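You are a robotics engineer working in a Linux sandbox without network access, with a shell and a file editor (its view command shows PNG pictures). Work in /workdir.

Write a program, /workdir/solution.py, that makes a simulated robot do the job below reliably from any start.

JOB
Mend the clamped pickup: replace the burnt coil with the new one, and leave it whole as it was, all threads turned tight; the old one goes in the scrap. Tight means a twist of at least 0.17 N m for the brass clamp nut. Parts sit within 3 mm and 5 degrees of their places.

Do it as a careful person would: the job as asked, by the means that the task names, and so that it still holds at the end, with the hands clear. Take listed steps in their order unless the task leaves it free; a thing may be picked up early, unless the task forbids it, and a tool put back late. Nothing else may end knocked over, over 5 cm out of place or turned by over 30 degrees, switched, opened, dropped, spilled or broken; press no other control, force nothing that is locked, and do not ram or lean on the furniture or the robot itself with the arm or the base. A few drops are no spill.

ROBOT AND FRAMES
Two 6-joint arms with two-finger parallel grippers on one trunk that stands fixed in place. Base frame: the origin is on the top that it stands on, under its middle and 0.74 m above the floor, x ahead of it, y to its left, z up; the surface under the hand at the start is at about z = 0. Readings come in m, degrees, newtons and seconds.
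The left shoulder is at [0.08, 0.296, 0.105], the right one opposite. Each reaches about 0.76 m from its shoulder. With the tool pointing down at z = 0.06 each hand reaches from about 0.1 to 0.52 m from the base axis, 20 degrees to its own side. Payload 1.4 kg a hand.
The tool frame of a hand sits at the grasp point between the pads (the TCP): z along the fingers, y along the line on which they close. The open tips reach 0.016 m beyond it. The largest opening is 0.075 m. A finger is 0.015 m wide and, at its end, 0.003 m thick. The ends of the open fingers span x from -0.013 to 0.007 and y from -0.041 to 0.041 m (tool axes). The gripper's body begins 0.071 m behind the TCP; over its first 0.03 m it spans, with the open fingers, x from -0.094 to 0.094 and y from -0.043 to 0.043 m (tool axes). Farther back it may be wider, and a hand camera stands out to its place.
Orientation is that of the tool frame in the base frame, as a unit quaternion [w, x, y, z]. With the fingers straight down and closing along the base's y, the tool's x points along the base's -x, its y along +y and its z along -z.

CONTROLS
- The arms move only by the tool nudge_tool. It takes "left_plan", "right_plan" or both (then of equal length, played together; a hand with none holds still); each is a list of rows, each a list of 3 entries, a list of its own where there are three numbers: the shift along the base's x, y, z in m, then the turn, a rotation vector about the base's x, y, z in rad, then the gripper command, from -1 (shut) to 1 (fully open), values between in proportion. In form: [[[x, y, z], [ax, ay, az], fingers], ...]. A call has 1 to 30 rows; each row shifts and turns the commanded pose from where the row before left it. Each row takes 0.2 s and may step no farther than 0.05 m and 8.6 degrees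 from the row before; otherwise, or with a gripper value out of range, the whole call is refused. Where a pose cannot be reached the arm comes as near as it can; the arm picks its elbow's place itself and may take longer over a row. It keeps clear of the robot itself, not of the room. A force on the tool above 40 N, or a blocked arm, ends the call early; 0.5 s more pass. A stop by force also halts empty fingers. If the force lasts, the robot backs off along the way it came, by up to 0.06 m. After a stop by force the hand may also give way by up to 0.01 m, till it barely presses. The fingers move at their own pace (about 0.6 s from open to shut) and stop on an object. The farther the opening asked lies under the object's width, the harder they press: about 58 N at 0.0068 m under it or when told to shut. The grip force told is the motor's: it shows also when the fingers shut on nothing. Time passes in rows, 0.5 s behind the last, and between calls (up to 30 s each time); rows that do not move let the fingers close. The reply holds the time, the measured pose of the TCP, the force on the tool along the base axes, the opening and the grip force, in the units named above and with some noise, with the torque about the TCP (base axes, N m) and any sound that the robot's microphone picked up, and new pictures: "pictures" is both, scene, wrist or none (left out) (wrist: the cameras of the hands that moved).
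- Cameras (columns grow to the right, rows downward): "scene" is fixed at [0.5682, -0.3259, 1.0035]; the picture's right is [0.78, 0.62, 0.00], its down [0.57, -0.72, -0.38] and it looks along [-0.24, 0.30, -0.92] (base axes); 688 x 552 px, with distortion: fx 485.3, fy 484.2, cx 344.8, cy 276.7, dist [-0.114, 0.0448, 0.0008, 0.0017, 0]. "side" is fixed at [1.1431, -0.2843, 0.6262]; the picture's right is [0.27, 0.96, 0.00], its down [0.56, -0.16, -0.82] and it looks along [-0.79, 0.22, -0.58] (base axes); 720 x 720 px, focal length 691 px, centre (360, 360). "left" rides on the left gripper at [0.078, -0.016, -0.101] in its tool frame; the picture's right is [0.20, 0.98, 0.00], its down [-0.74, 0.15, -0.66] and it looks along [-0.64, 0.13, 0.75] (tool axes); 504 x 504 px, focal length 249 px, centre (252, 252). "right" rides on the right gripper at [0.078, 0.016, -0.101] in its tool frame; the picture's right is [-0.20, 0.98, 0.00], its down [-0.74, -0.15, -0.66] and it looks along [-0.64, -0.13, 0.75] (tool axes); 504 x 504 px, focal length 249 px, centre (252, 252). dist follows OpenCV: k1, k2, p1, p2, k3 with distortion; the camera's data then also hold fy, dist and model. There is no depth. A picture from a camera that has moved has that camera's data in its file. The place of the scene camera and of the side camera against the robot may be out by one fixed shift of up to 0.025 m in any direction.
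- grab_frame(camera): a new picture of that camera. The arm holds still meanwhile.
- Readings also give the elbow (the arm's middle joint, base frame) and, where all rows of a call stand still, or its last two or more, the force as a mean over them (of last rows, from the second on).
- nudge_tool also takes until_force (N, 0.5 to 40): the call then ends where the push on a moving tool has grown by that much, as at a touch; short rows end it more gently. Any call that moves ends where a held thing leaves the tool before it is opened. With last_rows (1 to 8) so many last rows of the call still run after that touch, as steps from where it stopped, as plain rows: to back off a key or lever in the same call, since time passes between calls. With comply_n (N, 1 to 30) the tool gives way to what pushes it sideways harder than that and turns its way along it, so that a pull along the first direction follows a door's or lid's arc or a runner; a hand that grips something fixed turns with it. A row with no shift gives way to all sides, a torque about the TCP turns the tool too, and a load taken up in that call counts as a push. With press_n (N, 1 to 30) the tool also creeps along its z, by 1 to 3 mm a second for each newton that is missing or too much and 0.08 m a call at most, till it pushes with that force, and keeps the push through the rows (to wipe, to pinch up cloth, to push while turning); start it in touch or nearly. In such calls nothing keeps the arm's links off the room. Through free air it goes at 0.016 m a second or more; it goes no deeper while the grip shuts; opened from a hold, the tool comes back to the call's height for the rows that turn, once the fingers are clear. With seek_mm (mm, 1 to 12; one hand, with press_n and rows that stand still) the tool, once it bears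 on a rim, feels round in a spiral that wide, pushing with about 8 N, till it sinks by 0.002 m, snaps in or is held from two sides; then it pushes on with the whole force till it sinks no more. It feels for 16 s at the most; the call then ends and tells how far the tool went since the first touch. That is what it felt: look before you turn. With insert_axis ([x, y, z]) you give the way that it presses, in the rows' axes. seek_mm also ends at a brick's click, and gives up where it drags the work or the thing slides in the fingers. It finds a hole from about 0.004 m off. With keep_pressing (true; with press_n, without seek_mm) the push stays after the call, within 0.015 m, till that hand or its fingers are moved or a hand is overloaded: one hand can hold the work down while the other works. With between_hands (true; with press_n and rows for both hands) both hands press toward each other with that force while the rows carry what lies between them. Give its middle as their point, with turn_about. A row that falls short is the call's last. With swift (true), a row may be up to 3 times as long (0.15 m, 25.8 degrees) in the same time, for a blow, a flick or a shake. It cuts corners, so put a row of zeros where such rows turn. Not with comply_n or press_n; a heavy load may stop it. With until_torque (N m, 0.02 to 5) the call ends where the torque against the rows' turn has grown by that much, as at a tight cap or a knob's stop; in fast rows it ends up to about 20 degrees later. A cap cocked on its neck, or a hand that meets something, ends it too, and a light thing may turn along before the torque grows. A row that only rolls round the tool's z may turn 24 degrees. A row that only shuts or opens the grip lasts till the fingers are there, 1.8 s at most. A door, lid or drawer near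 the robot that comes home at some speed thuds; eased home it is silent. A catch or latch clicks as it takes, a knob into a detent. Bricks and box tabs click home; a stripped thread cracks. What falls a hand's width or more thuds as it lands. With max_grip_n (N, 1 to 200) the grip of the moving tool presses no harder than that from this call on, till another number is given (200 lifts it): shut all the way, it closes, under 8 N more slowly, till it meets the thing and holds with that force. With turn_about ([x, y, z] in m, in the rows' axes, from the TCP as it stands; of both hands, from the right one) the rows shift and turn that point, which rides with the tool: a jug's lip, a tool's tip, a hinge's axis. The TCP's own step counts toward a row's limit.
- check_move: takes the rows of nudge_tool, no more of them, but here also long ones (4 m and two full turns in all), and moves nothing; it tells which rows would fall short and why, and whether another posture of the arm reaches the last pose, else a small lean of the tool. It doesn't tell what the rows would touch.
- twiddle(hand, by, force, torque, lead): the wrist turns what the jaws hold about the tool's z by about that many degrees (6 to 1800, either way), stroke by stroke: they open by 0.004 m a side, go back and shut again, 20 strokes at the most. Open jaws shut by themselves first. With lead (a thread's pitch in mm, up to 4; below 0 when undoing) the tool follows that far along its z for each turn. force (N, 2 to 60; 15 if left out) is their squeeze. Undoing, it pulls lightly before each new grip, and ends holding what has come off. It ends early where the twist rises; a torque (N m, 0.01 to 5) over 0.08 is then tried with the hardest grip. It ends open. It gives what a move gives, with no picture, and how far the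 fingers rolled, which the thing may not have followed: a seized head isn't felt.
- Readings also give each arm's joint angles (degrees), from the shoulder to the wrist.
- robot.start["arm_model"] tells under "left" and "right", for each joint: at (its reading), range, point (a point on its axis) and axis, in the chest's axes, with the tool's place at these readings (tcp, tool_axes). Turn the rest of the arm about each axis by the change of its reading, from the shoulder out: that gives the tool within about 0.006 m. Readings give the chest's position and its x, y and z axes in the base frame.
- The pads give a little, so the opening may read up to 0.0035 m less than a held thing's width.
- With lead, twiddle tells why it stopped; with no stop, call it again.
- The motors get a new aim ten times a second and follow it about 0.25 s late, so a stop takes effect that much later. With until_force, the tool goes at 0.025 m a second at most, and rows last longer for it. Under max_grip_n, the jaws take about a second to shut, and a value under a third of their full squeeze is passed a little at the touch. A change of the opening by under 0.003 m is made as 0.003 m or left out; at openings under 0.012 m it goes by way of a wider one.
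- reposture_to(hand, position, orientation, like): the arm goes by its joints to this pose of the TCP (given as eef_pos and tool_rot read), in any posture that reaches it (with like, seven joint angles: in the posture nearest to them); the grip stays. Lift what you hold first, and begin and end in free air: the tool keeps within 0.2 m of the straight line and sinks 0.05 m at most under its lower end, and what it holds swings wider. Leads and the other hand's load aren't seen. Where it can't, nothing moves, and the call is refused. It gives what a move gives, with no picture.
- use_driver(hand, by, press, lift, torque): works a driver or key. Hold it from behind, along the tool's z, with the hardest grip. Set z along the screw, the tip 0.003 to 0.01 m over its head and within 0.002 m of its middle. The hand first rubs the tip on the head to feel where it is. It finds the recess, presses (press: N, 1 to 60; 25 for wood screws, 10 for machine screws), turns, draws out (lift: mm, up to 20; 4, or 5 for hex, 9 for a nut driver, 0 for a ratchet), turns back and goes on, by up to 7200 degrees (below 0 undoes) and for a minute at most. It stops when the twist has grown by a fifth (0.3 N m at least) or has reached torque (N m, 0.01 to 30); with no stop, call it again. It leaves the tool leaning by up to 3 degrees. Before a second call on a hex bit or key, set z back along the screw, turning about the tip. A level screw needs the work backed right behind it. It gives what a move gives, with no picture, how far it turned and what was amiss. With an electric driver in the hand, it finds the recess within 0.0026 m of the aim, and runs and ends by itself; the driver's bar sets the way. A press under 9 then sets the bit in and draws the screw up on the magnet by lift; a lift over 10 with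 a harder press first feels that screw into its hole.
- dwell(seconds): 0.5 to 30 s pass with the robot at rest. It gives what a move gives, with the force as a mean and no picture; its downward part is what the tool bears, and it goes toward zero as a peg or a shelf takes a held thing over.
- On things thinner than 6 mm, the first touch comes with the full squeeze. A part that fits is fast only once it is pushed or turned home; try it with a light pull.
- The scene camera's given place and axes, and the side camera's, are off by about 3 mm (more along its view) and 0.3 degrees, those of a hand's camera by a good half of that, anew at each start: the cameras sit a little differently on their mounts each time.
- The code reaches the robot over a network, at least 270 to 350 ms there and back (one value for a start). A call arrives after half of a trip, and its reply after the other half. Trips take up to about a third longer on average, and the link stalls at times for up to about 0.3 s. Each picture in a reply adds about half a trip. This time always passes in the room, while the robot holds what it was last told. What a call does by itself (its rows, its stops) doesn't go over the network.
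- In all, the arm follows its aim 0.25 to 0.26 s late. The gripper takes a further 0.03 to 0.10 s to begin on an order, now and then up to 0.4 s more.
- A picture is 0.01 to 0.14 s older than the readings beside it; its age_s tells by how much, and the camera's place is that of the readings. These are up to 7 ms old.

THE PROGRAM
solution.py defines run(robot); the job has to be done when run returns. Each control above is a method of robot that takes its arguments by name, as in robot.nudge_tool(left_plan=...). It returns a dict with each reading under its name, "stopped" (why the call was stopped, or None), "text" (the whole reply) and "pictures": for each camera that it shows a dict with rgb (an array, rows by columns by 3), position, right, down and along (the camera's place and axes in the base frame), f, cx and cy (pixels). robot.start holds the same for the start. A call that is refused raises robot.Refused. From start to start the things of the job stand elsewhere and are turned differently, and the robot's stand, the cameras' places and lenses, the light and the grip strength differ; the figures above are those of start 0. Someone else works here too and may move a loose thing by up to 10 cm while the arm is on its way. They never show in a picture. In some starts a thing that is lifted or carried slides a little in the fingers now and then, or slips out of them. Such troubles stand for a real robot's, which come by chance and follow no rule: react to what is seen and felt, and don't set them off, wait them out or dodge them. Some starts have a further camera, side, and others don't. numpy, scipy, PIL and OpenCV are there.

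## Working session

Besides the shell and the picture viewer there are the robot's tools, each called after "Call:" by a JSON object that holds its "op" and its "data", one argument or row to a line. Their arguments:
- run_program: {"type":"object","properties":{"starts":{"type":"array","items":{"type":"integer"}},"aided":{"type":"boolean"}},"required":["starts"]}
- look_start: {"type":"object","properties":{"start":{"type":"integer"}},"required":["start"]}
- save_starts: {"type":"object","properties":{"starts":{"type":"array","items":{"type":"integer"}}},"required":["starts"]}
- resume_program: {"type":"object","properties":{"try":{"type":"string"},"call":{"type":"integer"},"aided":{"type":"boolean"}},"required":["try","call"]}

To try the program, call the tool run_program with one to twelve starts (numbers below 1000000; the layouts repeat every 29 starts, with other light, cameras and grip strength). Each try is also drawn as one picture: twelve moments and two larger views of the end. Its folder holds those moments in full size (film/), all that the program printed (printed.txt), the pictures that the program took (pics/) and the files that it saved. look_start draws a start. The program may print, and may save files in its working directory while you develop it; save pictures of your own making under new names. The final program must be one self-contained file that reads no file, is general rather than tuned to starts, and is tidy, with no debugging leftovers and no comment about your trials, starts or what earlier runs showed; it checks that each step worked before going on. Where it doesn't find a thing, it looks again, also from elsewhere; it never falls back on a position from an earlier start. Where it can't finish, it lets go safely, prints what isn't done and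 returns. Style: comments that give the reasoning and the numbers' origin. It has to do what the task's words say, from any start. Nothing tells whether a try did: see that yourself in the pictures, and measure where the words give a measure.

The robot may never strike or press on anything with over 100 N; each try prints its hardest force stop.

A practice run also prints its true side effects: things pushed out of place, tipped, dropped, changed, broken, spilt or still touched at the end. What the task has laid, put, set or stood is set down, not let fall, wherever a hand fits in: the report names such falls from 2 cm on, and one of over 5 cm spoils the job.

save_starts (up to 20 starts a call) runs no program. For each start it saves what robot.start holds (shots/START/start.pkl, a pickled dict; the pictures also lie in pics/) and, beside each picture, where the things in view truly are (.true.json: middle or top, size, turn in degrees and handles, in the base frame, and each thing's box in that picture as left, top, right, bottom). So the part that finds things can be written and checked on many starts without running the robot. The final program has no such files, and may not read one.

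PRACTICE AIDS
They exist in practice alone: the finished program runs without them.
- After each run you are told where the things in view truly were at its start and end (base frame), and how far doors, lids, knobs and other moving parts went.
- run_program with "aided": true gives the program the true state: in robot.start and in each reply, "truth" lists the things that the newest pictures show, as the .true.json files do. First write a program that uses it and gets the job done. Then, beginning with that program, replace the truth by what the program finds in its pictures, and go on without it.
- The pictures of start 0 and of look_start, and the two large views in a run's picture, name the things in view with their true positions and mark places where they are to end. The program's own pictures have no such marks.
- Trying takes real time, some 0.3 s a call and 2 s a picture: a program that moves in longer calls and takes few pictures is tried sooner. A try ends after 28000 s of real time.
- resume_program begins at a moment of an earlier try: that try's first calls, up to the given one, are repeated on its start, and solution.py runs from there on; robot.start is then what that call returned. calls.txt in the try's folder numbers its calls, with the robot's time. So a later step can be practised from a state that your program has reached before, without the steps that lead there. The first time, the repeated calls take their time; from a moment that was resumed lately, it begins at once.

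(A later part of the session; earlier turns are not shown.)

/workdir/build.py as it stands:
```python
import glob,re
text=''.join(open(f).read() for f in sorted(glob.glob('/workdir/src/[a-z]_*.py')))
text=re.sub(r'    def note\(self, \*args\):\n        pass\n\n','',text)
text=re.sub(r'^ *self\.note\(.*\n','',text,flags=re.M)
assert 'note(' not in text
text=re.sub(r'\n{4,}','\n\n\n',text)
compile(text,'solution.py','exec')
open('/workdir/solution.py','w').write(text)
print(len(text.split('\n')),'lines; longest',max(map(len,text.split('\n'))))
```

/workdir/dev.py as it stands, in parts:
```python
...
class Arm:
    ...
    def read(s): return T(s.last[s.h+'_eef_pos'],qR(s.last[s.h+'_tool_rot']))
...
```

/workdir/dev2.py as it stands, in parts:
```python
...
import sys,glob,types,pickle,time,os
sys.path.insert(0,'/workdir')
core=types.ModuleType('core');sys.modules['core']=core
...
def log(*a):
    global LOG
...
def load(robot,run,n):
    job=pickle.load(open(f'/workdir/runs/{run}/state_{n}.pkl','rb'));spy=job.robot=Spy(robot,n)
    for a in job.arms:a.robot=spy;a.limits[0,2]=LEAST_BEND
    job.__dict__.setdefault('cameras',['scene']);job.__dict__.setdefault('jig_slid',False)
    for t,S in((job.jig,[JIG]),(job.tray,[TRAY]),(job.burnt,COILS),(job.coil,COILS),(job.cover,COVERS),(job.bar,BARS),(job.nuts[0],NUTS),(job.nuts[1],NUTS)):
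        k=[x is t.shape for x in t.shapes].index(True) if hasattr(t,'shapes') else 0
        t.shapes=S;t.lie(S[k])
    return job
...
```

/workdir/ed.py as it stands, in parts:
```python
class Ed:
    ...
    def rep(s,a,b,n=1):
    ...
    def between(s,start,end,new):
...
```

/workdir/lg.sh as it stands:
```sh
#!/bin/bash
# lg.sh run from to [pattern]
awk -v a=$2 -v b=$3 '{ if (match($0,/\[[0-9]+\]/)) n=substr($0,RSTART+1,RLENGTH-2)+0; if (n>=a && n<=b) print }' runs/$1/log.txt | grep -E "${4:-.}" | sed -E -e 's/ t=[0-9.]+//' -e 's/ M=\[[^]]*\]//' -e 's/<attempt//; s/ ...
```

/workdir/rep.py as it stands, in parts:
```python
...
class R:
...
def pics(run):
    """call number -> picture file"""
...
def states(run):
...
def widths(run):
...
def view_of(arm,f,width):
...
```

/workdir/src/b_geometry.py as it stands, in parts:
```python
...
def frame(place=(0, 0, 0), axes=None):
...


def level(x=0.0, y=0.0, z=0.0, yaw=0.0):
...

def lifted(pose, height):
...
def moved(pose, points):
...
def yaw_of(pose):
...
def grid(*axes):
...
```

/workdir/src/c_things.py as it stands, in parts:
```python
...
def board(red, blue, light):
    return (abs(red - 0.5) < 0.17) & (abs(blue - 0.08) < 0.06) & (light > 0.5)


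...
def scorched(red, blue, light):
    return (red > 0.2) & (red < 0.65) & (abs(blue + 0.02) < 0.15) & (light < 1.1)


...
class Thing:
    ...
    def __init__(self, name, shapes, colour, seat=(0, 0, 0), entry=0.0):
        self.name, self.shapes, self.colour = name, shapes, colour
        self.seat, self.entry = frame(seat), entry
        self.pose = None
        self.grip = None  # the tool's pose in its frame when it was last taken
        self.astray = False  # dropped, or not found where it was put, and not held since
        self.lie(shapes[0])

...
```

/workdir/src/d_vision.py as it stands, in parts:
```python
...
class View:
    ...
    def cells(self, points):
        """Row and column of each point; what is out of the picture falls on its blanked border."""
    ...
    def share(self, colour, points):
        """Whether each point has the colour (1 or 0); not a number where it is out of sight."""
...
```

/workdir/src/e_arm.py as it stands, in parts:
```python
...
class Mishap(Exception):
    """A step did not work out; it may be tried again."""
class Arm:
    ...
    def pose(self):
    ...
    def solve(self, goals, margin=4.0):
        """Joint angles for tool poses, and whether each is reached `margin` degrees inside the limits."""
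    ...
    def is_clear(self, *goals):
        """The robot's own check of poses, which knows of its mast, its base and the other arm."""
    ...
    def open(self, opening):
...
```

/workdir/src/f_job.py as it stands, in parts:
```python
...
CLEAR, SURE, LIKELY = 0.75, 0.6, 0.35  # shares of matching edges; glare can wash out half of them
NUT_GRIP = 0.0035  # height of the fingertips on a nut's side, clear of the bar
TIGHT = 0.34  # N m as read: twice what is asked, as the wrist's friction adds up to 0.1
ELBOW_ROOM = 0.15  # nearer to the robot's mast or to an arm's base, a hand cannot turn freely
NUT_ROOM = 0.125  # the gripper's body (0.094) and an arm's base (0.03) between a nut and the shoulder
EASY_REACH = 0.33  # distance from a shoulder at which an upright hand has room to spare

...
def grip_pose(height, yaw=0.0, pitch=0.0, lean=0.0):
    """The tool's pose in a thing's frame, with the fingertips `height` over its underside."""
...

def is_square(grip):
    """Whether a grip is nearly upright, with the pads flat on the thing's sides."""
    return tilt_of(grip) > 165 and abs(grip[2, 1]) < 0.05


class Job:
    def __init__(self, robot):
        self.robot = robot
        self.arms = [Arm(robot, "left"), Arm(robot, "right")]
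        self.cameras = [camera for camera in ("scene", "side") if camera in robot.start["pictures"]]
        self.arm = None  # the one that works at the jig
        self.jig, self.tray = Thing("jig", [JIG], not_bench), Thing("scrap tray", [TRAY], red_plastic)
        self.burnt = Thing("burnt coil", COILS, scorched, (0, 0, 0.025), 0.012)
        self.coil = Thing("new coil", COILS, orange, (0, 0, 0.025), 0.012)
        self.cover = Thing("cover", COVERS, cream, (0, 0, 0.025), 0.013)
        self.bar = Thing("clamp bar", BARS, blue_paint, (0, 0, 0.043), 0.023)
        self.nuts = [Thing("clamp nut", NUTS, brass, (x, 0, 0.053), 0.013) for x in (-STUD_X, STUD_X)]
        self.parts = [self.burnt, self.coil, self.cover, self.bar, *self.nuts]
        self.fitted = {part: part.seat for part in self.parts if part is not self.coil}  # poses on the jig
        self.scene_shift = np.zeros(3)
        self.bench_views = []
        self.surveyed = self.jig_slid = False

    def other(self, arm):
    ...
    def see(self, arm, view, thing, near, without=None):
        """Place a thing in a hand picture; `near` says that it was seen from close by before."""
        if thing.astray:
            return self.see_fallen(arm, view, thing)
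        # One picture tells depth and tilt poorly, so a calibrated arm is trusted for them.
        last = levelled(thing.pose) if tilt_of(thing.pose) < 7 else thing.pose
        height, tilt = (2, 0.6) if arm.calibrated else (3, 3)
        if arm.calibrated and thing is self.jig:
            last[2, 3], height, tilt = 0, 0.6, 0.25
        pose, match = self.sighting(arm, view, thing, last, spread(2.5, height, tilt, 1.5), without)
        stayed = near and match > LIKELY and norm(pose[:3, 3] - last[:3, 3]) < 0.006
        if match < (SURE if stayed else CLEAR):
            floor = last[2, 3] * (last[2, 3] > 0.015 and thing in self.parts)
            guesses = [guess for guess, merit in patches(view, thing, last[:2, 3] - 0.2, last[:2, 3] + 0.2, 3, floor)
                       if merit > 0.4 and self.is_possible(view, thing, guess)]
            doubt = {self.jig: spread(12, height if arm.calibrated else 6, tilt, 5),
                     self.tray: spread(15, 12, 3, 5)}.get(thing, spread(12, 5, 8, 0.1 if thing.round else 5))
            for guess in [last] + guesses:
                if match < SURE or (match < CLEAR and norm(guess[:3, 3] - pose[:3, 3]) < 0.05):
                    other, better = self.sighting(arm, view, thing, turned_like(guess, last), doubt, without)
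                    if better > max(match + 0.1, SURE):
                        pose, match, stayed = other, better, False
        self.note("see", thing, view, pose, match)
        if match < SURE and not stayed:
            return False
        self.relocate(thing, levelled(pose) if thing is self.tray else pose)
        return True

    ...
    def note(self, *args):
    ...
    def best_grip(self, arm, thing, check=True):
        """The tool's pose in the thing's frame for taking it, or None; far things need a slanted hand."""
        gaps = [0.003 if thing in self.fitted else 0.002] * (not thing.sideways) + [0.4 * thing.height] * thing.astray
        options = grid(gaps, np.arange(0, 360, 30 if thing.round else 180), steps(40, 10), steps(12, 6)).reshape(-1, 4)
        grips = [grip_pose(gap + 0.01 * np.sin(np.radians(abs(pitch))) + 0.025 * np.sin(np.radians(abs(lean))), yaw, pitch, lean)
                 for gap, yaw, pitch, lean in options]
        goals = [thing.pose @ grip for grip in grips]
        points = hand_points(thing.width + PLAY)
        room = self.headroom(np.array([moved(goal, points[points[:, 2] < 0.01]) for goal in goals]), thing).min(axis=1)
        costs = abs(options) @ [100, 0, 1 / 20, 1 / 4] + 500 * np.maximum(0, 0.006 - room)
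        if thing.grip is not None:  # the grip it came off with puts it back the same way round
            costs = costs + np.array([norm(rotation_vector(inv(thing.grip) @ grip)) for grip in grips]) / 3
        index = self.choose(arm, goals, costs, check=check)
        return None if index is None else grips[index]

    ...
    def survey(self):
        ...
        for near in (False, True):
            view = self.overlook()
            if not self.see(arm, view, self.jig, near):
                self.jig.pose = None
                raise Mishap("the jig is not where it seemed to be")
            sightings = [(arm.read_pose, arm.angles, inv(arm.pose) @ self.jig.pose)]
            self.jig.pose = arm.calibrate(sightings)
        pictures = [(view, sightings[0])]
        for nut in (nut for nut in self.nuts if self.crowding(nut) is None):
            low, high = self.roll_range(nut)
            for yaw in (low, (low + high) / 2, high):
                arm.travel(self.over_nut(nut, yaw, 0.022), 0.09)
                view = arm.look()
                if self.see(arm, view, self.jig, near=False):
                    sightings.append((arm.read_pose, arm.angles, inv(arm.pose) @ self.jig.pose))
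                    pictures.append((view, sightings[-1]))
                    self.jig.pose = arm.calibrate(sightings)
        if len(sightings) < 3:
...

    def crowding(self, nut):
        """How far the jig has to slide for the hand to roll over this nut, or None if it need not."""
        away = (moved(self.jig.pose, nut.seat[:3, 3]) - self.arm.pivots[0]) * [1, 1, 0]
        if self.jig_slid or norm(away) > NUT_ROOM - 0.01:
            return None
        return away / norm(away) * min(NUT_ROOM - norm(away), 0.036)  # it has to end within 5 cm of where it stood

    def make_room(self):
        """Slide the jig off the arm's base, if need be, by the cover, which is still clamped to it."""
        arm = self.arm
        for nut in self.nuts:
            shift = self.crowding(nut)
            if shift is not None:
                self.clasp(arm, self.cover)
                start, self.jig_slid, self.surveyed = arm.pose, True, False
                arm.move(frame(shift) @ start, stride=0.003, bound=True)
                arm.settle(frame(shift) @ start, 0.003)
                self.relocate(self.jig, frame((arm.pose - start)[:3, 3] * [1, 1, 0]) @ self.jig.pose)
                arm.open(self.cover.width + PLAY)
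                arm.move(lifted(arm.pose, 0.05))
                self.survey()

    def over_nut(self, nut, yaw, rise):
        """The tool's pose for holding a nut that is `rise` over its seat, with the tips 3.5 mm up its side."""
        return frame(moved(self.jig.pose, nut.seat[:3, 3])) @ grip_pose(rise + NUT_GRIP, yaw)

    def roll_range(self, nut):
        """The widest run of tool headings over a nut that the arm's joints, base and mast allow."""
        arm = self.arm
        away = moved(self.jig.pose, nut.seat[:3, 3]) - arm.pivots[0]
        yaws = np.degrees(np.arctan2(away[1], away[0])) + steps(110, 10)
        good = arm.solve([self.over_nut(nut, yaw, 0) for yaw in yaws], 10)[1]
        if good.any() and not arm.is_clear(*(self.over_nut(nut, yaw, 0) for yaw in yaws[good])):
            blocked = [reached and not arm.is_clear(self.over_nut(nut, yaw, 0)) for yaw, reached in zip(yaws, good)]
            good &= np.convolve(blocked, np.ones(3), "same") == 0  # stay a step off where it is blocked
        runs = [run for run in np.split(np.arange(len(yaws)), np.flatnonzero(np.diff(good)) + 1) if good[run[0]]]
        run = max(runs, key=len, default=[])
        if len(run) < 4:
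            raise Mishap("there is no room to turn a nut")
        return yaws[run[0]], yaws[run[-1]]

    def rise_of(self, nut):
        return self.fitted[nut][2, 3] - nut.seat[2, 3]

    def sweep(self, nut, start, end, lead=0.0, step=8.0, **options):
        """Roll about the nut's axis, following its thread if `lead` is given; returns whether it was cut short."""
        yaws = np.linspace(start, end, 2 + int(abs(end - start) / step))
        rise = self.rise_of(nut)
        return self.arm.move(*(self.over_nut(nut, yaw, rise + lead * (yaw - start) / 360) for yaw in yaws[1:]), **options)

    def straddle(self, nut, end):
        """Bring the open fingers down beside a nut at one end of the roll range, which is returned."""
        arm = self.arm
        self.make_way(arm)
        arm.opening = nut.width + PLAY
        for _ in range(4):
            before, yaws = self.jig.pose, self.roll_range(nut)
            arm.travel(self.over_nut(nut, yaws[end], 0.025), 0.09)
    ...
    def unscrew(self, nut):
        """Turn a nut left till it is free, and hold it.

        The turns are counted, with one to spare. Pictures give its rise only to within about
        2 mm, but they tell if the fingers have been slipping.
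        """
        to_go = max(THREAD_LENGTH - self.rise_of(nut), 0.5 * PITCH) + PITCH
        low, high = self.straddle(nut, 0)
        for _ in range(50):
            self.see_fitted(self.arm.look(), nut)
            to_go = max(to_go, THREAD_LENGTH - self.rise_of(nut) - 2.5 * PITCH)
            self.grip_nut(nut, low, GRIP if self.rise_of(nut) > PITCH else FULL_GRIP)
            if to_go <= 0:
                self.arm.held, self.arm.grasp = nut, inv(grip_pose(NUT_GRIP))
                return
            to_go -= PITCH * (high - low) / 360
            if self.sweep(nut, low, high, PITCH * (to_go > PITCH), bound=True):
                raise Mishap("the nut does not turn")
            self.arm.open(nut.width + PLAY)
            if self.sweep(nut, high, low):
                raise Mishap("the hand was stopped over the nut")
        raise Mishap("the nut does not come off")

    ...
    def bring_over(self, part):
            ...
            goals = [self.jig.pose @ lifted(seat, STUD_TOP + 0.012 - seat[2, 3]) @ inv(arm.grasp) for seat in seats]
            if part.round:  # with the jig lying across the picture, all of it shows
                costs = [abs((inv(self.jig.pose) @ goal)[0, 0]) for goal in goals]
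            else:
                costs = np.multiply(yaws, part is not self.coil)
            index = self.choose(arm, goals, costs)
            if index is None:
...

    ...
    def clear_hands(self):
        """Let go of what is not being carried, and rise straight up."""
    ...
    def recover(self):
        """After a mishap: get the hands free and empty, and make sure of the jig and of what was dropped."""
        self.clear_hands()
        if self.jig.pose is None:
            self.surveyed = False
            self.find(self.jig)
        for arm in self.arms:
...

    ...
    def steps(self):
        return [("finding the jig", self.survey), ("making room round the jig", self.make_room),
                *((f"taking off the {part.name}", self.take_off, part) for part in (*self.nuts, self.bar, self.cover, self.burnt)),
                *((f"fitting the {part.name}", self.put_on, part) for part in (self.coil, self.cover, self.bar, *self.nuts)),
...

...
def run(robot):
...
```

Call:
{"op": "run_program", "data": {
  "starts": [107],
  "aided": true
}}

```text
start 107: the program ran to its end; ended at 128 s after 361 calls; force stops 0; side effects: none; picture: runs/032_start107/film.png
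truly, at the start (base frame, m): potting jig middle [0.175, 0.21, 0.033], turned -84.0 degrees; magnet plate middle [0.175, 0.21, 0.028], turned -84.0 degrees; new coil middle [0.277, 0.145, 0.007], turned 4.0 degrees; cream pickup cover middle [0.175, 0.21, 0.034], turned -84.0 degrees; blue clamp bar middle [0.175, 0.21, 0.048], turned -84.0 degrees; brass clamp nut middle [0.169, 0.272, 0.059], turned -84.0 degrees; brass clamp nut middle [0.181, 0.149, 0.059], turned -84.0 degrees; scrap top [0.376, -0.296, 0.004], turned -90.0 degrees; scrap tray middle [0.376, -0.296, 0.013], turned -90.0 degrees; pickup leaflet middle [0.626, 0.151, 0.133], turned -97.0 degrees; coil board middle [0.302, -0.042, 0.005], turned -93.0 degrees; blue cloth middle [0.366, 0.643, 0.019], its own corners [[0.316, 0.63, 0.001], [0.378, 0.555, 0.001], [0.385, 0.576, 0.063], [0.406, 0.781, 0.001]], 24% lying open
truly, at the end (base frame, m): potting jig middle [0.175, 0.21, 0.033], turned -84.0 degrees; magnet plate middle [0.175, 0.21, 0.028], turned -84.0 degrees; new coil middle [0.277, 0.145, 0.007], turned 4.0 degrees; cream pickup cover middle [0.175, 0.21, 0.034], turned -84.0 degrees; blue clamp bar middle [0.175, 0.21, 0.048], turned -84.0 degrees; brass clamp nut middle [0.169, 0.272, 0.059], turned -84.0 degrees; brass clamp nut middle [0.181, 0.149, 0.059], turned -84.0 degrees; scrap top [0.376, -0.296, 0.004], turned -90.0 degrees; scrap tray middle [0.376, -0.296, 0.013], turned -90.0 degrees; coil board middle [0.302, -0.042, 0.005], turned -93.0 degrees; pickup leaflet middle [0.626, 0.151, 0.133], turned -97.0 degrees; blue cloth middle [0.366, 0.643, 0.019], its own corners [[0.316, 0.63, 0.001], [0.378, 0.555, 0.001], [0.385, 0.576, 0.063], [0.406, 0.781, 0.001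]], 24% lying open; grey t-shirt middle [0.115, 0.656, 0.041], its own corners (two of the hem, then the upper outer ends) [[-0.021, 0.7, 0.002], [0.115, 0.674, 0.001], [0.029, 0.579, 0.003], [0.045, 0.735, 0.001]], the middle of its top edge [0.254, 0.647, 0.009], 13% lying open
(0.169, 0.272) 0.113 -14
 -30 ...XXXXXXXXXXX...
 -20 ..XXXXXXXXoXXXX..
 -10 .XXXXoXXXXooXXXX.
   0 XXXXXoXXXoooXXXXX
  10 XXXXoooooooooXXXX
  20 XXXoooooooooooXXX
(0.17, 0.285) 0.111 -8
 -30 ...XXXXXXXXXXX...
 -20 ..XXXXXXXXoXXXX..
 -10 .XXXXXXXXXooXXXX.
   0 XXXXXoXXXoooXXXXX
  10 XXXXoooooooooXXXX
  20 XXXoooooooooooXXX
(0.165, 0.33) 0.109 16
 -30 ...XXXXXXXXXXX...
 -20 ..XXXXXXXXoXXXX..
 -10 .XXXXXXXXXooXXXX.
   0 XXXXXoXXXoooXXXXX
  10 XXXXoooooooooXXXX
  20 XXXooooooooooXXXX
(0.13, 0.21) 0.114 -52
 -30 ...XXXXXXXXXXX...
 -20 ..XXXXXXXXoXXXX..
 -10 .XXXXoXXXoooXXXX.
   0 XXXXXXXXXooooXXXX
  10 XXXooooooooooXXXX
  20 XXXoooooooooooXXX
```

```bash
cd /workdir && cat > /tmp/e2.py <<'EOF'
import sys;sys.path.insert(0,'/workdir')
from ed import Ed
with Ed('src/c_things.py') as e:
    e.rep('''        self.astray = False''','''        self.slant = 0  # how far the hand has to lean outward over its seat
        self.astray = False''')
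with Ed('src/f_job.py') as e:
    e.rep('''NUT_ROOM = 0.125  # the gripper's body (0.094) and an arm's base (0.03) between a nut and the shoulder
''','')
    e.rep('''        self.surveyed = self.jig_slid = False
''','''        self.roll_ranges = {}
        self.surveyed = False
''')
    e.rep('''        costs = abs(options) @ [100''','''        costs = abs(options - [0, 0, min(thing.slant, 10), 0]) @ [100''')
    e.rep('''        for nut in (nut for nut in self.nuts if self.crowding(nut) is None):
''','''        for nut in self.nuts:
''')
    e.between('    def crowding(self, nut):','    def rise_of(self, nut):','''    def over_nut(self, nut, yaw, rise):
        """The tool's pose for holding a nut that is `rise` over its seat."""
        return frame(moved(self.jig.pose, nut.seat[:3, 3])) @ lifted(nut_grip(nut, yaw), rise)

    def free_headings(self, nut, place):
        """The widest run of tool headings over a nut that the arm's joints, base and mast allow."""
        arm = self.arm
        away = (place - arm.pivots[0]) * [1, 1, 0]
        yaws = np.degrees(np.arctan2(away[1], away[0])) + steps(110, 10)
        nearer = frame(-0.005 * (away / norm(away) + UP))  # the command may have to lead the hand by so much
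        goals = np.array([nearer @ self.over_nut(nut, yaw, 0) for yaw in yaws])
        good = arm.solve(goals, 10)[1]
        if good.any() and not arm.is_clear(*goals[good]):
            blocked = [reached and not arm.is_clear(goal) for goal, reached in zip(goals, good)]
            good &= np.convolve(blocked, np.ones(3), "same") == 0  # stay a step off where it is blocked
        runs = [run for run in np.split(np.arange(len(yaws)), np.flatnonzero(np.diff(good)) + 1) if good[run[0]]]
        return yaws[max(runs, key=len, default=[])]

    def roll_range(self, nut):
        """The first and last heading of a stroke. Close to the arm's base, a hand that leans outward rolls farther."""
        place = moved(self.jig.pose, nut.seat[:3, 3])
        if nut not in self.roll_ranges or norm(place - self.roll_ranges[nut][0]) > 0.004:
            runs = {}
            for nut.slant in (0, 10, 15, 20):
                runs[nut.slant] = self.free_headings(nut, place)
                if len(runs[nut.slant]) > 8:
                    break
            nut.slant, yaws = max(runs.items(), key=lambda entry: len(entry[1]))
            self.note("say", "roll", {slant: len(run) for slant, run in runs.items()})
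            if len(yaws) < 3:
                raise Mishap("there is no room to turn a nut")
            self.roll_ranges[nut] = place, yaws[0], yaws[-1]
        return self.roll_ranges[nut][1:]

''')
    e.rep('''def is_square(grip):''','''def nut_grip(nut, yaw=0.0):
    """The fingertips hold a nut 3.5 mm up its side, clear of the bar, and a little higher when slanted."""
    return grip_pose(0.0035 + 0.004 * np.sin(np.radians(nut.slant)), yaw, nut.slant)


def is_square(grip):''')
    e.rep('''NUT_GRIP = 0.0035  # height of the fingertips on a nut's side, clear of the bar
''','')
    e.rep("inv(grip_pose(NUT_GRIP))","inv(nut_grip(nut))")
    e.rep('''            if part.round:  # with the jig lying across the picture, all of it shows
                costs = [abs((inv(self.jig.pose) @ goal)[0, 0]) for goal in goals]
''','''            if part.round:  # with the jig lying across the picture, all of it shows
                low, high = self.roll_range(part)
                costs = [abs((inv(self.jig.pose) @ goal)[0, 0]) + 2 * ((yaw_of(goal @ DOWN) - low) % 360 > high - low)
                         for goal in goals]
''')
    e.rep('''        self.clear_hands()
        if self.jig.pose is None:
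''','''        self.clear_hands()
        self.roll_ranges.clear()
        if self.jig.pose is None:
''')
    e.rep('''("finding the jig", self.survey), ("making room round the jig", self.make_room),
''','''("finding the jig", self.survey),
''')
with Ed('dev2.py') as e:
    e.rep("job.__dict__.setdefault('jig_slid',False)","job.__dict__.setdefault('roll_ranges',{})")
    e.rep("t.shapes=S;","t.__dict__.setdefault('slant',0);t.shapes=S;")
EOF
python3 /tmp/e2.py; grep -n "NUT_GRIP\|jig_slid\|crowding" src/*; python3 build.py; cp stub_full.py solution.py
grep -n "=== state" runs/031_start113/log.txt | tail -3; W=150 ./lg.sh 031_start113 860 1000 "burnt|MISHAP|tray" | head -40
```

```text
1727 lines; longest 131
686:=== state 574 11 fitting the clamp nut
980:=== state 852 12 tightening the nuts
1072:=== state 1022 13 scrapping the burnt coil
 [889] see burnt coil 0.23 at [300.8 55.4 1.4] yaw 88.1 tilt 0.0
 MISHAP the burnt coil is not where it was
 [920] see burnt coil 0.23 at [301.3 55.7 1.3] yaw 88.4 tilt 0.0
 MISHAP the burnt coil is not where it was
 [951] see burnt coil 0.25 at [300.5 55.2 1.3] yaw 88.0 tilt 0.0
 MISHAP the burnt coil is not where it was
 [982] see burnt coil 0.60 at [300.5 60.8 11.7] yaw 88.4 tilt 1.0
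 [984] see burnt coil 0.59 at [299.3 60.1 12.4] yaw 88.2 tilt 0.2
 [988] held burnt coil 0.89 at [299.9 59. 27.1] yaw 88.3 tilt 1.0
 [992] held burnt coil 0.82 at [238.9 -30.8 36.3] yaw 88.0 tilt 0.3
 [998] see burnt coil 0.55 at [238.3 -29.7 14.9] yaw 88.1 tilt 0.2
```

```bash
cd /workdir && W=150 ./lg.sh 031_start113 200 300 "burnt" | tail -4; W=150 ./lg.sh 031_start113 850 990 | grep -v "check " | head -30;  W=150 ./lg.sh 031_start110 1580 1650 "burnt|MISHAP"; W=150 ./lg.sh 031_start110 455 470 "burnt|MISHAP"; ls runs/031_start113/dbg | grep -i burnt; cat mont.py | head -20
```

```text
 [258] held burnt coil 0.90 at [246.1 247.9 38.8] yaw 88.4 tilt 0.3
 [262] held burnt coil 0.87 at [300.3 60.1 36.1] yaw 88.0 tilt 0.3
 [268] see burnt coil 0.60 at [299.4 60.5 12.6] yaw 88.2 tilt 0.1
=== state 268 6 taking off the burnt coil
[850] twist<draw_up<tighten l p=[261.9 176.3 78.1] F=[-1.4, 1.5, -0.1] w=0.022 j7=73.6 el=123.7
[851] open<draw_up<tighten l p=[261.5 176.2 78.1] F=[0.2, 1.2, 0.6] w=0.0461 j7=71.1 el=123.4
[852] draw_up<tighten l p=[261.7 175. 102.2] F=[-0.1, 0.7, -2.4] w=0.0461 j7=71.1 el=118.5
=== state 852 12 tightening the nuts
[856] travel<clasp<take l p=[303.8 75.3 108.1] F=[-3.0, 2.1, -1.2] w=0.0522 j7=-27.0 el=87.7
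[857] travel<clasp<take l p=[311.8 44.3 84.4] F=[0.1, -0.8, 0.5] w=0.0522 j7=-43.9 el=86.8
 [858] see burnt coil 0.55 at [299.3 59.6 12.4] yaw 88.3 tilt 0.1
 MISHAP the burnt coil is not where it was
[859] clear_hands<recover l p=[312.7 43.6 103.4] F=[0.4, -0.8, -1.5] w=0.0522 j7=-43.9 el=82.5
[863] travel<outlooks<find l p=[272.3 86.2 161.1] F=[0.5, -0.4, -0.9] w=0.0522 j7=-2.4 el=81.6
[868] travel<outlooks<find l p=[271.2 89.9 163.8] F=[1.4, -1.8, 1.3] w=0.0522 j7=60.4 el=89.2
[871] travel<outlooks<find l p=[269.8 82.7 163.1] F=[0.6, -0.5, 0.2] w=0.0522 j7=-63.5 el=88.5
[873] travel<send_home<make_way l p=[399.1 296.7 110.5] F=[0.4, -0.5, 1.4] w=0.0522 j7=-0.2 el=78.3
[875] travel<outlooks<find r p=[ 259.9 -101.3 159.2] F=[1.6, 2.1, 0.2] w=0.0749 j7=-0.4 el=83.3
[880] travel<outlooks<find r p=[ 255.6 -102.7 160.6] F=[1.6, 1.7, 0.3] w=0.0749 j7=-61.3 el=90.4
[883] travel<outlooks<find r p=[ 258.3 -102.3 161.3] F=[1.3, 1.8, 1.8] w=0.0749 j7=61.6 el=89.8
[885] travel<send_home<make_way r p=[ 396.3 -296.6 131.4] F=[-2.7, -0.8, -0.4] w=0.0749 j7=1.2 el=72.7
[888] travel<clasp<take l p=[318.1 44.4 69. ] F=[-0.2, -0.2, 0.8] w=0.0522 j7=-44.0 el=88.8
 [889] see burnt coil 0.23 at [300.8 55.4 1.4] yaw 88.1 tilt 0.0
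 MISHAP the burnt coil is not where it was
[890] clear_hands<recover l p=[318.6 43.9 103.9] F=[0.3, 0.6, -1.3] w=0.0522 j7=-44.1 el=81.5
[894] travel<outlooks<find l p=[271.7 86.6 161.2] F=[2.0, -1.4, 1.1] w=0.0522 j7=-2.1 el=82.4
[899] travel<outlooks<find l p=[271.8 90.2 164.1] F=[1.6, -2.2, 0.9] w=0.0522 j7=59.8 el=88.7
[902] travel<outlooks<find l p=[270.5 82.3 162.6] F=[-0.7, 0.7, -1.5] w=0.0522 j7=-63.5 el=88.3
[904] travel<send_home<make_way l p=[399.5 296.7 110.4] F=[1.0, 0.4, 1.1] w=0.0522 j7=-0.1 el=77.9
[906] travel<outlooks<find r p=[ 259. -101.1 159.9] F=[-1.7, -0.7, -1.2] w=0.0749 j7=-0.5 el=83.1
[911] travel<outlooks<find r p=[ 257.9 -102.4 158.7] F=[1.0, 0.9, -0.7] w=0.0749 j7=-61.7 el=90.5
[914] travel<outlooks<find r p=[ 258. -102.1 160.5] F=[1.2, 0.8, 0.5] w=0.0749 j7=61.7 el=90.0
[916] travel<send_home<make_way r p=[ 395.5 -297.3 131.6] F=[-2.5, -0.3, -1.1] w=0.0749 j7=1.1 el=73.3
[919] travel<clasp<take l p=[317.3 44.2 69.4] F=[-0.6, 0.5, 1.7] w=0.0522 j7=-43.8 el=88.8
 [1586] see burnt coil 1.17 at [196.1 375. -0.5] yaw 146.2 tilt 0.1
 [1588] see burnt coil 1.10 at [195.7 374.4 -0.3] yaw 145.9 tilt 0.2
 [1593] held burnt coil 0.96 at [195.6 374.9 15.4] yaw 146.3 tilt 0.3
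 [1597] held burnt coil 0.82 at [163.4 29.6 35.6] yaw 145.8 tilt 0.3
 [1601] see burnt coil 0.68 at [165.8 29.1 9.9] yaw 146.1 tilt 0.2
 [1606] see burnt coil 0.27 at [169. 26.7 12.2] yaw 146.3 tilt 1.0
 MISHAP the burnt coil is not where it was
 [1629] see burnt coil 0.82 at [191.9 10.6 9.3] yaw 146.7 tilt 4.3
 [1631] see burnt coil 0.85 at [193.9 12.3 11.5] yaw 146.4 tilt 3.7
 [1636] held burnt coil 0.93 at [193.3 13.5 24.7] yaw 146.9 tilt 4.8
 [1639] held burnt coil 0.88 at [ 250.9 -286.5 74.1] yaw -100.8 tilt 0.4
 [1642] held burnt coil 0.90 at [ 264.7 -303.4 34.8] yaw 104.3 tilt 0.8
=== state 1649 13 scrapping the burnt coil
 [461] held burnt coil 0.91 at [172.6 202.7 38. ] yaw 101.3 tilt 0.2
 [465] held burnt coil 0.97 at [193.5 375.7 29.3] yaw 146.3 tilt 0.4
 [469] see burnt coil 1.05 at [195.7 375.1 -0.1] yaw 146.2 tilt 0.1
=== state 469 6 taking off the burnt coil
0258_held_burntcoil.jpg
0262_held_burntcoil.jpg
0268_see_burntcoil.jpg
0858_see_burntcoil.jpg
0889_see_burntcoil.jpg
0920_see_burntcoil.jpg
0951_see_burntcoil.jpg
0982_see_burntcoil.jpg
0984_see_burntcoil.jpg
0988_held_burntcoil.jpg
0992_held_burntcoil.jpg
0998_see_burntcoil.jpg
1003_see_burntcoil.jpg
1005_see_burntcoil.jpg
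1010_held_burntcoil.jpg
1013_held_burntcoil.jpg
1016_held_burntcoil.jpg
import sys,cv2,numpy as np
def mont(files,out,cols=3,w=None,labels=None):
    ims=[]
    for i,f in enumerate(files):
        im=cv2.imread(f) if isinstance(f,str) else f.copy()
        if w: im=cv2.resize(im,(w,int(im.shape[0]*w/im.shape[1])),interpolation=cv2.INTER_AREA if w<im.shape[1] else cv2.INTER_CUBIC)
        if labels: cv2.putText(im,str(labels[i]),(5,18),0,0.6,(0,255,255),2)
        ims.append(im)
    H=max(i.shape[0] for i in ims);W=max(i.shape[1] for i in ims)
    rows=(len(ims)+cols-1)//cols
    M=np.zeros((rows*H,cols*W,3),np.uint8)
    for k,i in enumerate(ims): M[k//cols*H:k//cols*H+i.shape[0],k%cols*W:k%cols*W+i.shape[1]]=i
    cv2.imwrite(out,M)
if __name__=='__main__':
    mont(sys.argv[4:],sys.argv[1],int(sys.argv[2]),int(sys.argv[3]),[f.split('/')[-1] for f in sys.argv[4:]])
```

```bash
cd /workdir && python3 mont.py v/m.png 3 560 runs/031_start113/dbg/{0268,0858,0889,0982}_see_burntcoil.jpg runs/031_start110/dbg/{1601,1606}_see_burntcoil.jpg
```

```text
(no output)
```

View /workdir/v/m.png

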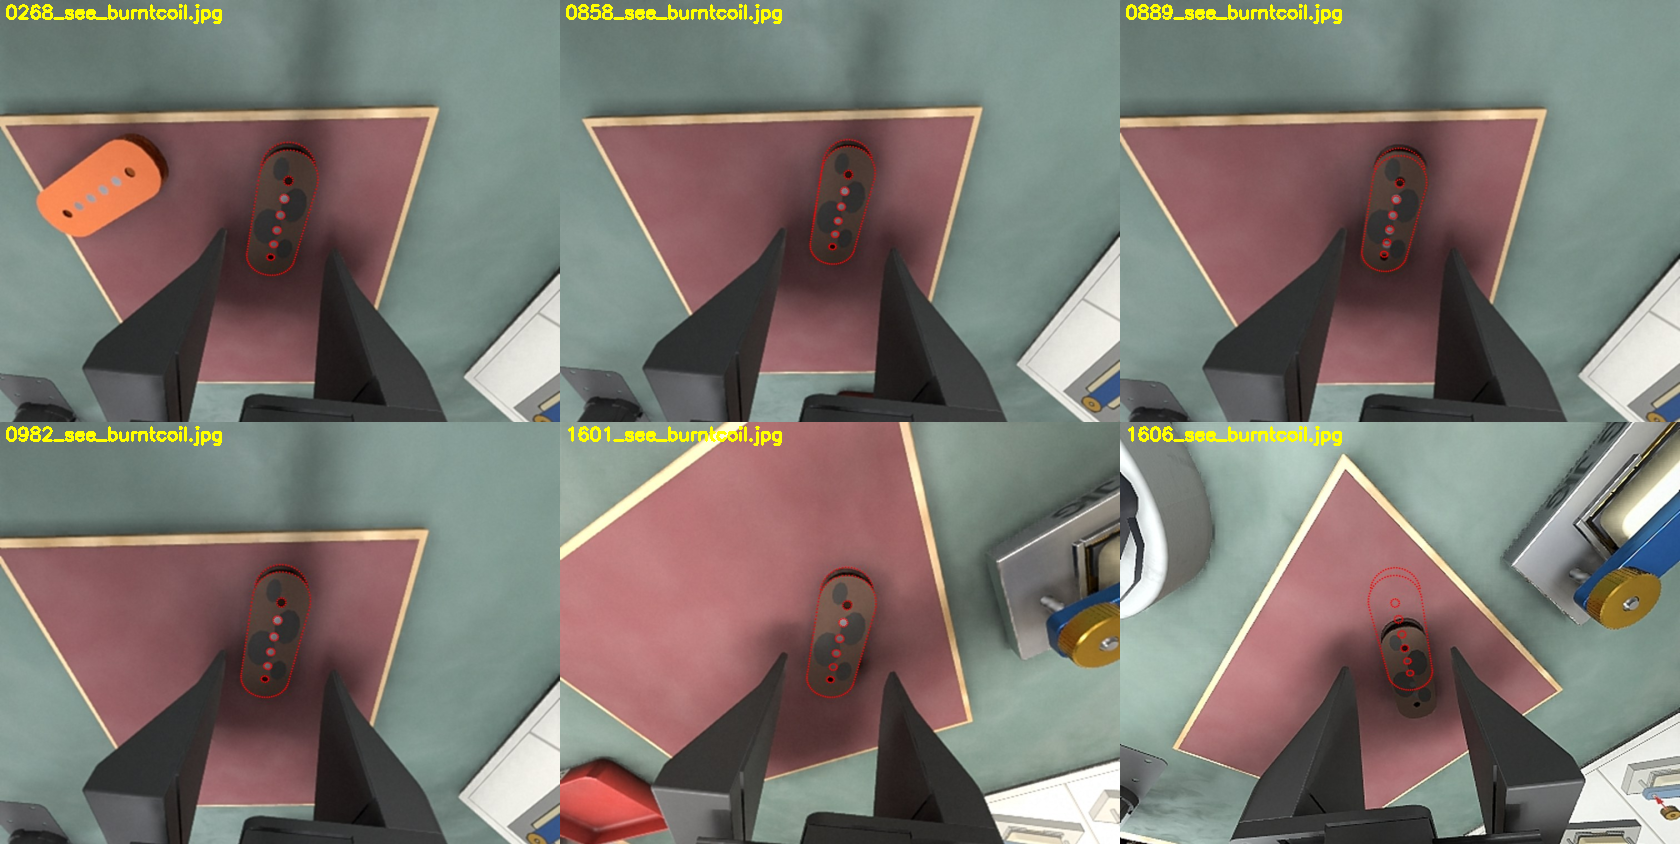

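```bash
cd /workdir && cat rep.py | head -40; ls runs/031_start113/pics | sed -n '1,6p;200,204p'; cat t12.py | head -50
```

```text
"""Offline replay of recorded hand pictures."""
from dev2 import *
import json,re
import dev2
class R:
    Refused=Exception
    start=None
def picture(f):
    p=json.load(open(f[:-4]+'.json'));p['rgb']=cv2.imread(f)[...,::-1];return p
def pics(run):
    """call number -> picture file"""
    calls=[int(l.split()[0]) for l in open(f'runs/{run}/calls.txt') if 'grab_frame' in l]
    fs=sorted(glob.glob(f'runs/{run}/pics/*.png'),key=lambda f:int(f.split('/')[-1].split('_')[0]))
    fs=[f for f in fs if int(f.split('/')[-1].split('_')[0])>0]
    assert len(fs)==len(calls),(len(fs),len(calls))
    return dict(zip(calls,fs))
def states(run):
    return {int(l.split()[3]):int(l.split()[2]) for l in open(f'runs/{run}/log.txt') if l.startswith('=== state')}
def widths(run):
    w={};last={}
    for l in open(f'runs/{run}/log.txt'):
        m=re.match(r'\[(\d+)\] \S+ t=\S+ (.) .* w=([0-9.]+)',l)
        if m: w[int(m[1])]=float(m[3])
    return w
S0=pickle.load(open('/workdir/shots/0/start.pkl','rb'))
def mount0(side):
    r=R();r.start=S0;return Arm(r,side).mount
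M0={s:mount0(s) for s in('left','right')}
def view_of(arm,f,width):
    p=picture(f);read=camera_pose(p)@inv(M0[arm.side]);o=arm.offsets;arm.offsets=np.zeros(6);l=arm.limits.copy();arm.limits[0,2]=16
    a=arm.solve([read],-3)[0][0];arm.offsets=o;arm.limits=l;full=np.zeros(7);full[arm.moving]=a
    arm.reply={f'{arm.side}_eef_pos':read[:3,3],f'{arm.side}_tool_rot':np.roll(Rotation.from_matrix(read[:3,:3]).as_quat(),1),f'{arm.side}_joint angles':full,f'{arm.side}_gripper_width':width}
    class G:
        def grab_frame(s,camera): return {'pictures':{camera:p}}
    arm.robot=G();return arm.look()
Job.note=lambda *a:None
000_left.json
000_left.png
000_right.json
000_right.png
000_scene.json
000_scene.png
329_left.png
334_left.json
334_left.png
337_left.json
337_left.png
from rep import *
from mont import mont
import core
cases=[('018_start12',238,257,'cover'),('018_start12',388,391,'cover'),('018_start12',388,409,'cover'),('018_start12',219,238,'bar'),('018_start7',268,287,'burnt'),('018_start25',239,259,'bar'),('018_start12',268,287,'burnt')]
P=pics('018_start3');W=widths('018_start3')
l=[n for n in P if n>300 and 'left' in P[n]][:3];cases+=[('018_start3',290,n,'cover') for n in l]
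cases+=[('029_start100',[v for k,v in states('029_start100').items() if k==5][0],297,'coil')]
ims=[];labs=[]
st=core.is_phantom
def spy(*a):
    r=st(*a);spy.all.append(int(r));return r
core.is_phantom=spy
for run,s,n,name in cases:
    job=load(R(),run,s);P=pics(run);W=widths(run);arm=job.arm;part=getattr(job,name);spy.all=[]
    v=view_of(arm,P[n],W[max(k for k in W if k<n)]);job.lose(part)
    job.see_jig(v);part.pose=job.jig.pose@part.seat;t=time.time()
    out=[];Job.note=lambda j,k,*a:out.append(a)
    ok=job.see_fallen(arm,v,part);_,_,pose,m=out[-1]
    print(run,n,name,ok,'up' if part.upright else 'side' if part.sideways else 'over',round(m,2),pose[:3,3]*1000,round(yaw_of(pose)),round(tilt_of(pose)),f'{time.time()-t:.0f}s',spy.all)
    ims.append(overlay(v,part.shape,pose)[:700]);labs.append(f'{run} {n}')
mont(ims,'v/m.png',4,480,labs)
```

```bash
cd /workdir && cat > t14.py <<'EOF'
from rep import *
import core
# colours of the burnt coil and of the board round it, in all logged sightings
rows=[]
for run in sorted(glob.glob('runs/0[23][129]_start*')):
    run=run[5:]
    if not os.path.exists(f'runs/{run}/log.txt'): continue
    try: P=pics(run);W=widths(run);S=states(run)
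    except Exception as e: continue
    if not S: continue
    job=load(R(),run,max(S.values()));last=None;seen=set()
    for l in open(f'runs/{run}/log.txt'):
        m=re.match(r' +\[(\d+)\] see burnt coil (\S+) at \[(.*?)\] yaw (\S+)',l)
        if not m or float(m[2])<0.5: continue
        n=int(m[1]);pose=level(*np.array(m[3].split(),float)/1000,float(m[4]));onb=pose[2,3]>0.006
        if n not in P or onb in seen: continue
        seen.add(onb)
        arm=job.arms['right' in P[n]];v=view_of(arm,P[n],W[max(k for k in W if k<n)])
        b=COIL[0];o=[]
        for gap in(-0.003,0.006):
            c=v.cells(moved(pose,b.points+UP*b.top+gap*b.normals));ok=v.clear[c]>0
            o.append(' '.join('%5.2f %5.2f %5.2f|'%tuple(np.percentile(L[c][ok],[15,50,85])) for L in v.colours))
        print(run[4:].ljust(9),'B' if onb else 'm',m[2],'in',o[0],'out',o[1] if onb else '')
EOF
python3 t14.py
```

```text
start59   m 1.19 in  0.25  0.31  0.35| -0.06 -0.03  0.02|  0.56  0.64  0.75| out 
start60   m 1.10 in  0.30  0.35  0.36| -0.08 -0.07 -0.03|  0.37  0.52  0.74| out 
start62   m 1.06 in  0.28  0.35  0.36| -0.07 -0.06 -0.01|  0.45  0.59  0.77| out 
start64   m 1.02 in  0.33  0.37  0.39| -0.10 -0.07 -0.03|  0.54  0.61  0.76| out 
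start64   B 0.74 in  0.30  0.36  0.37| -0.10 -0.08 -0.05|  0.48  0.55  0.63| out  0.50  0.52  0.53|  0.06  0.07  0.08|  0.58  0.63  0.73|
start65   m 1.13 in  0.30  0.35  0.36| -0.09 -0.08 -0.04|  0.33  0.35  0.62| out 
start69   m 1.06 in  0.30  0.35  0.36| -0.08 -0.08 -0.04|  0.50  0.56  0.78| out 
start73   m 1.18 in  0.31  0.36  0.38| -0.09 -0.07 -0.04|  0.56  0.61  0.72| out 
start87   m 0.97 in  0.31  0.37  0.37| -0.09 -0.08 -0.05|  0.43  0.71  0.88| out 
start100  m 0.88 in  0.31  0.36  0.37| -0.09 -0.08 -0.03|  0.36  0.49  0.86| out 
start101  m 0.95 in  0.30  0.37  0.39| -0.08 -0.06 -0.02|  0.45  0.57  0.82| out 
start101  B 0.62 in  0.30  0.37  0.38| -0.08 -0.06 -0.01|  0.47  0.51  0.61| out  0.49  0.52  0.55|  0.08  0.10  0.12|  0.55  0.61  0.73|
start105  m 0.94 in  0.31  0.36  0.37| -0.08 -0.07 -0.05|  0.35  0.51  0.80| out 
start90   m 0.91 in  0.34  0.38  0.39| -0.09 -0.07 -0.05|  0.48  0.69  0.87| out 
start90   B 0.72 in  0.37  0.38  0.42| -0.12 -0.08 -0.07|  0.31  0.39  0.77| out  0.51  0.54  0.58|  0.05  0.06  0.08|  0.38  0.53  0.88|
start91   m 1.06 in  0.29  0.35  0.36| -0.07 -0.05 -0.02|  0.50  0.66  0.81| out 
start91   B 0.95 in  0.26  0.34  0.37| -0.07 -0.03  0.01|  0.47  0.54  0.85| out  0.47  0.50  0.53|  0.06  0.09  0.13|  0.56  0.69  0.98|
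start96   m 1.11 in  0.32  0.37  0.38| -0.09 -0.08 -0.04|  0.49  0.54  0.71| out 
start96   B 0.69 in  0.32  0.37  0.39| -0.10 -0.08 -0.04|  0.47  0.52  0.66| out  0.50  0.53  0.55|  0.06  0.07  0.08|  0.50  0.63  0.79|
start97   m 1.10 in  0.30  0.37  0.39| -0.12 -0.08 -0.04|  0.29  0.43  0.67| out 
start99   m 1.14 in  0.29  0.36  0.36| -0.08 -0.07 -0.03|  0.46  0.60  0.70| out 
start106  m 1.04 in  0.30  0.36  0.38| -0.08 -0.07 -0.04|  0.50  0.55  0.70| out 
start106  B 0.72 in  0.30  0.36  0.37| -0.08 -0.07 -0.02|  0.44  0.47  0.58| out  0.50  0.52  0.54|  0.07  0.08  0.09|  0.51  0.58  0.70|
start109  m 1.02 in  0.29  0.35  0.37| -0.08 -0.07 -0.04|  0.49  0.54  0.74| out 
start109  B 0.55 in  0.30  0.36  0.38| -0.10 -0.07 -0.03|  0.37  0.45  0.63| out  0.49  0.52  0.54|  0.06  0.08  0.09|  0.42  0.50  0.73|
start110  m 1.05 in  0.30  0.36  0.37| -0.10 -0.08 -0.04|  0.44  0.53  0.78| out 
start110  B 0.68 in  0.32  0.37  0.38| -0.09 -0.07 -0.04|  0.45  0.50  0.77| out  0.50  0.52  0.54|  0.07  0.08  0.09|  0.52  0.60  0.93|
start111  m 0.94 in  0.32  0.37  0.40| -0.09 -0.07 -0.04|  0.37  0.54  0.80| out 
start111  B 0.66 in  0.33  0.38  0.41| -0.12 -0.08 -0.05|  0.27  0.35  0.64| out  0.51  0.55  0.60|  0.06  0.08  0.09|  0.35  0.46  0.79|
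start112  m 0.98 in  0.30  0.37  0.37| -0.10 -0.08 -0.05|  0.44  0.70  0.91| out 
start112  B 0.76 in  0.32  0.37  0.40| -0.12 -0.08 -0.06|  0.33  0.50  0.85| out  0.49  0.51  0.54|  0.04  0.06  0.08|  0.44  0.59  0.99|
start113  B 0.60 in  0.32  0.38  0.39| -0.08 -0.07 -0.03|  0.37  0.47  0.59| out  0.49  0.53  0.55|  0.07  0.08  0.08|  0.43  0.56  0.74|
start114  m 1.00 in  0.27  0.34  0.37| -0.06 -0.04  0.01|  0.57  0.71  0.92| out 
start114  B 0.88 in  0.27  0.33  0.37| -0.07 -0.03  0.02|  0.49  0.55  0.85| out  0.45  0.52  0.55|  0.06  0.09  0.15|  0.60  0.74  0.98|
start126  m 1.02 in  0.29  0.37  0.39| -0.10 -0.07 -0.02|  0.45  0.51  0.68| out 
start126  B 0.84 in  0.32  0.37  0.40| -0.11 -0.08 -0.05|  0.39  0.46  0.73| out -0.02  0.00  0.02| -0.04 -0.01  0.01|  0.42  0.49  0.79|
start132  B 0.65 in  0.31  0.37  0.39| -0.10 -0.08 -0.03|  0.39  0.55  0.69| out  0.49  0.53  0.57|  0.05  0.07  0.08|  0.38  0.57  0.82|
```

```bash
cd /workdir && cat > /tmp/e3.py <<'EOF'
import sys;sys.path.insert(0,'/workdir')
from ed import Ed
with Ed('src/c_things.py') as e:
    e.rep("return (red > 0.2) & (red < 0.65) & (abs(blue + 0.02) < 0.15) & (light < 1.1)","return (abs(red + blue - 0.3) < 0.14) & (abs(red - blue - 0.43) < 0.28) & (light < 1.15)")
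    e.rep("(abs(blue - 0.08) < 0.06) & (light > 0.5)","(abs(blue - 0.08) < 0.06) & (light > 0.35)")
with Ed('src/f_job.py') as e:
    e.rep("stayed = near and match > LIKELY and norm","stayed = match > (LIKELY if near else (LIKELY + SURE) / 2) and norm")
EOF
python3 /tmp/e3.py; cat > t15.py <<'EOF'
from rep import *
import core
for run,s,n,start in (('031_start113',852,858,(299.4,60.5,12.6,88.2)),('031_start113',852,889,(300.8,55.4,1.4,88.1)),('031_start110',1580,1606,(165.8,29.1,9.9,146.1))):
    job=load(R(),run,s);P=pics(run);W=widths(run);arm=job.arms['right' in P[n]];job.burnt.colour=scorched
    v=view_of(arm,P[n],W[max(k for k in W if k<n)]);job.burnt.pose=level(*np.array(start[:3])/1000,start[3])
    out=[];Job.note=lambda j,k,*a:out.append(a)
    ok=job.see(arm,v,job.burnt,False);_,_,pose,m=out[-1];print(run,n,ok,round(m,2),pose[:3,3]*1000)
Job.note=lambda *a:None
res=[]
for run in sorted(glob.glob('runs/0[23][129]_start*')):
    run=run[5:]
    try:
        P=pics(run);W=widths(run);S=states(run);L=open(f'runs/{run}/log.txt').read()
        m=list(re.finditer(r'\[(\d+)\] see scrap tray.*\n +area (\S+)',L))[-1]
    except Exception: continue
    n=int(m[1]);job=load(R(),run,max(S.values()));arm=job.arms['right' in P[n]];v=view_of(arm,P[n],W[max(k for k in W if k<n)])
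    floor=moved(job.tray.pose,grid(steps(0.066,0.003),steps(0.046,0.003),0.012).reshape(-1,3))
    res.append(f"{run[9:]}:{float(m[2]):.2f}>{np.nansum(v.share(scorched,floor))*9e-6/(0.08*0.0304):.2f}")
print(*res)
EOF
python3 t15.py
```

```text
031_start113 858 True 0.79 [300.6  60.   12.3]
031_start113 889 True 0.82 [301.4  60.1  11.3]
031_start110 1606 True 1.01 [195.2   8.7   9.5]
64:0.56>0.77 69:0.77>1.09 73:0.44>0.79 87:0.60>0.90 100:0.65>0.77 101:0.98>0.70 105:0.49>0.75 90:1.05>0.83 91:0.52>0.77 96:0.46>0.74 99:0.97>0.74 106:0.82>0.74 109:1.01>0.75 110:0.84>0.75 111:0.81>0.74 112:0.87>0.79 113:0.80>0.75 114:1.07>0.98 126:0.85>0.76
```

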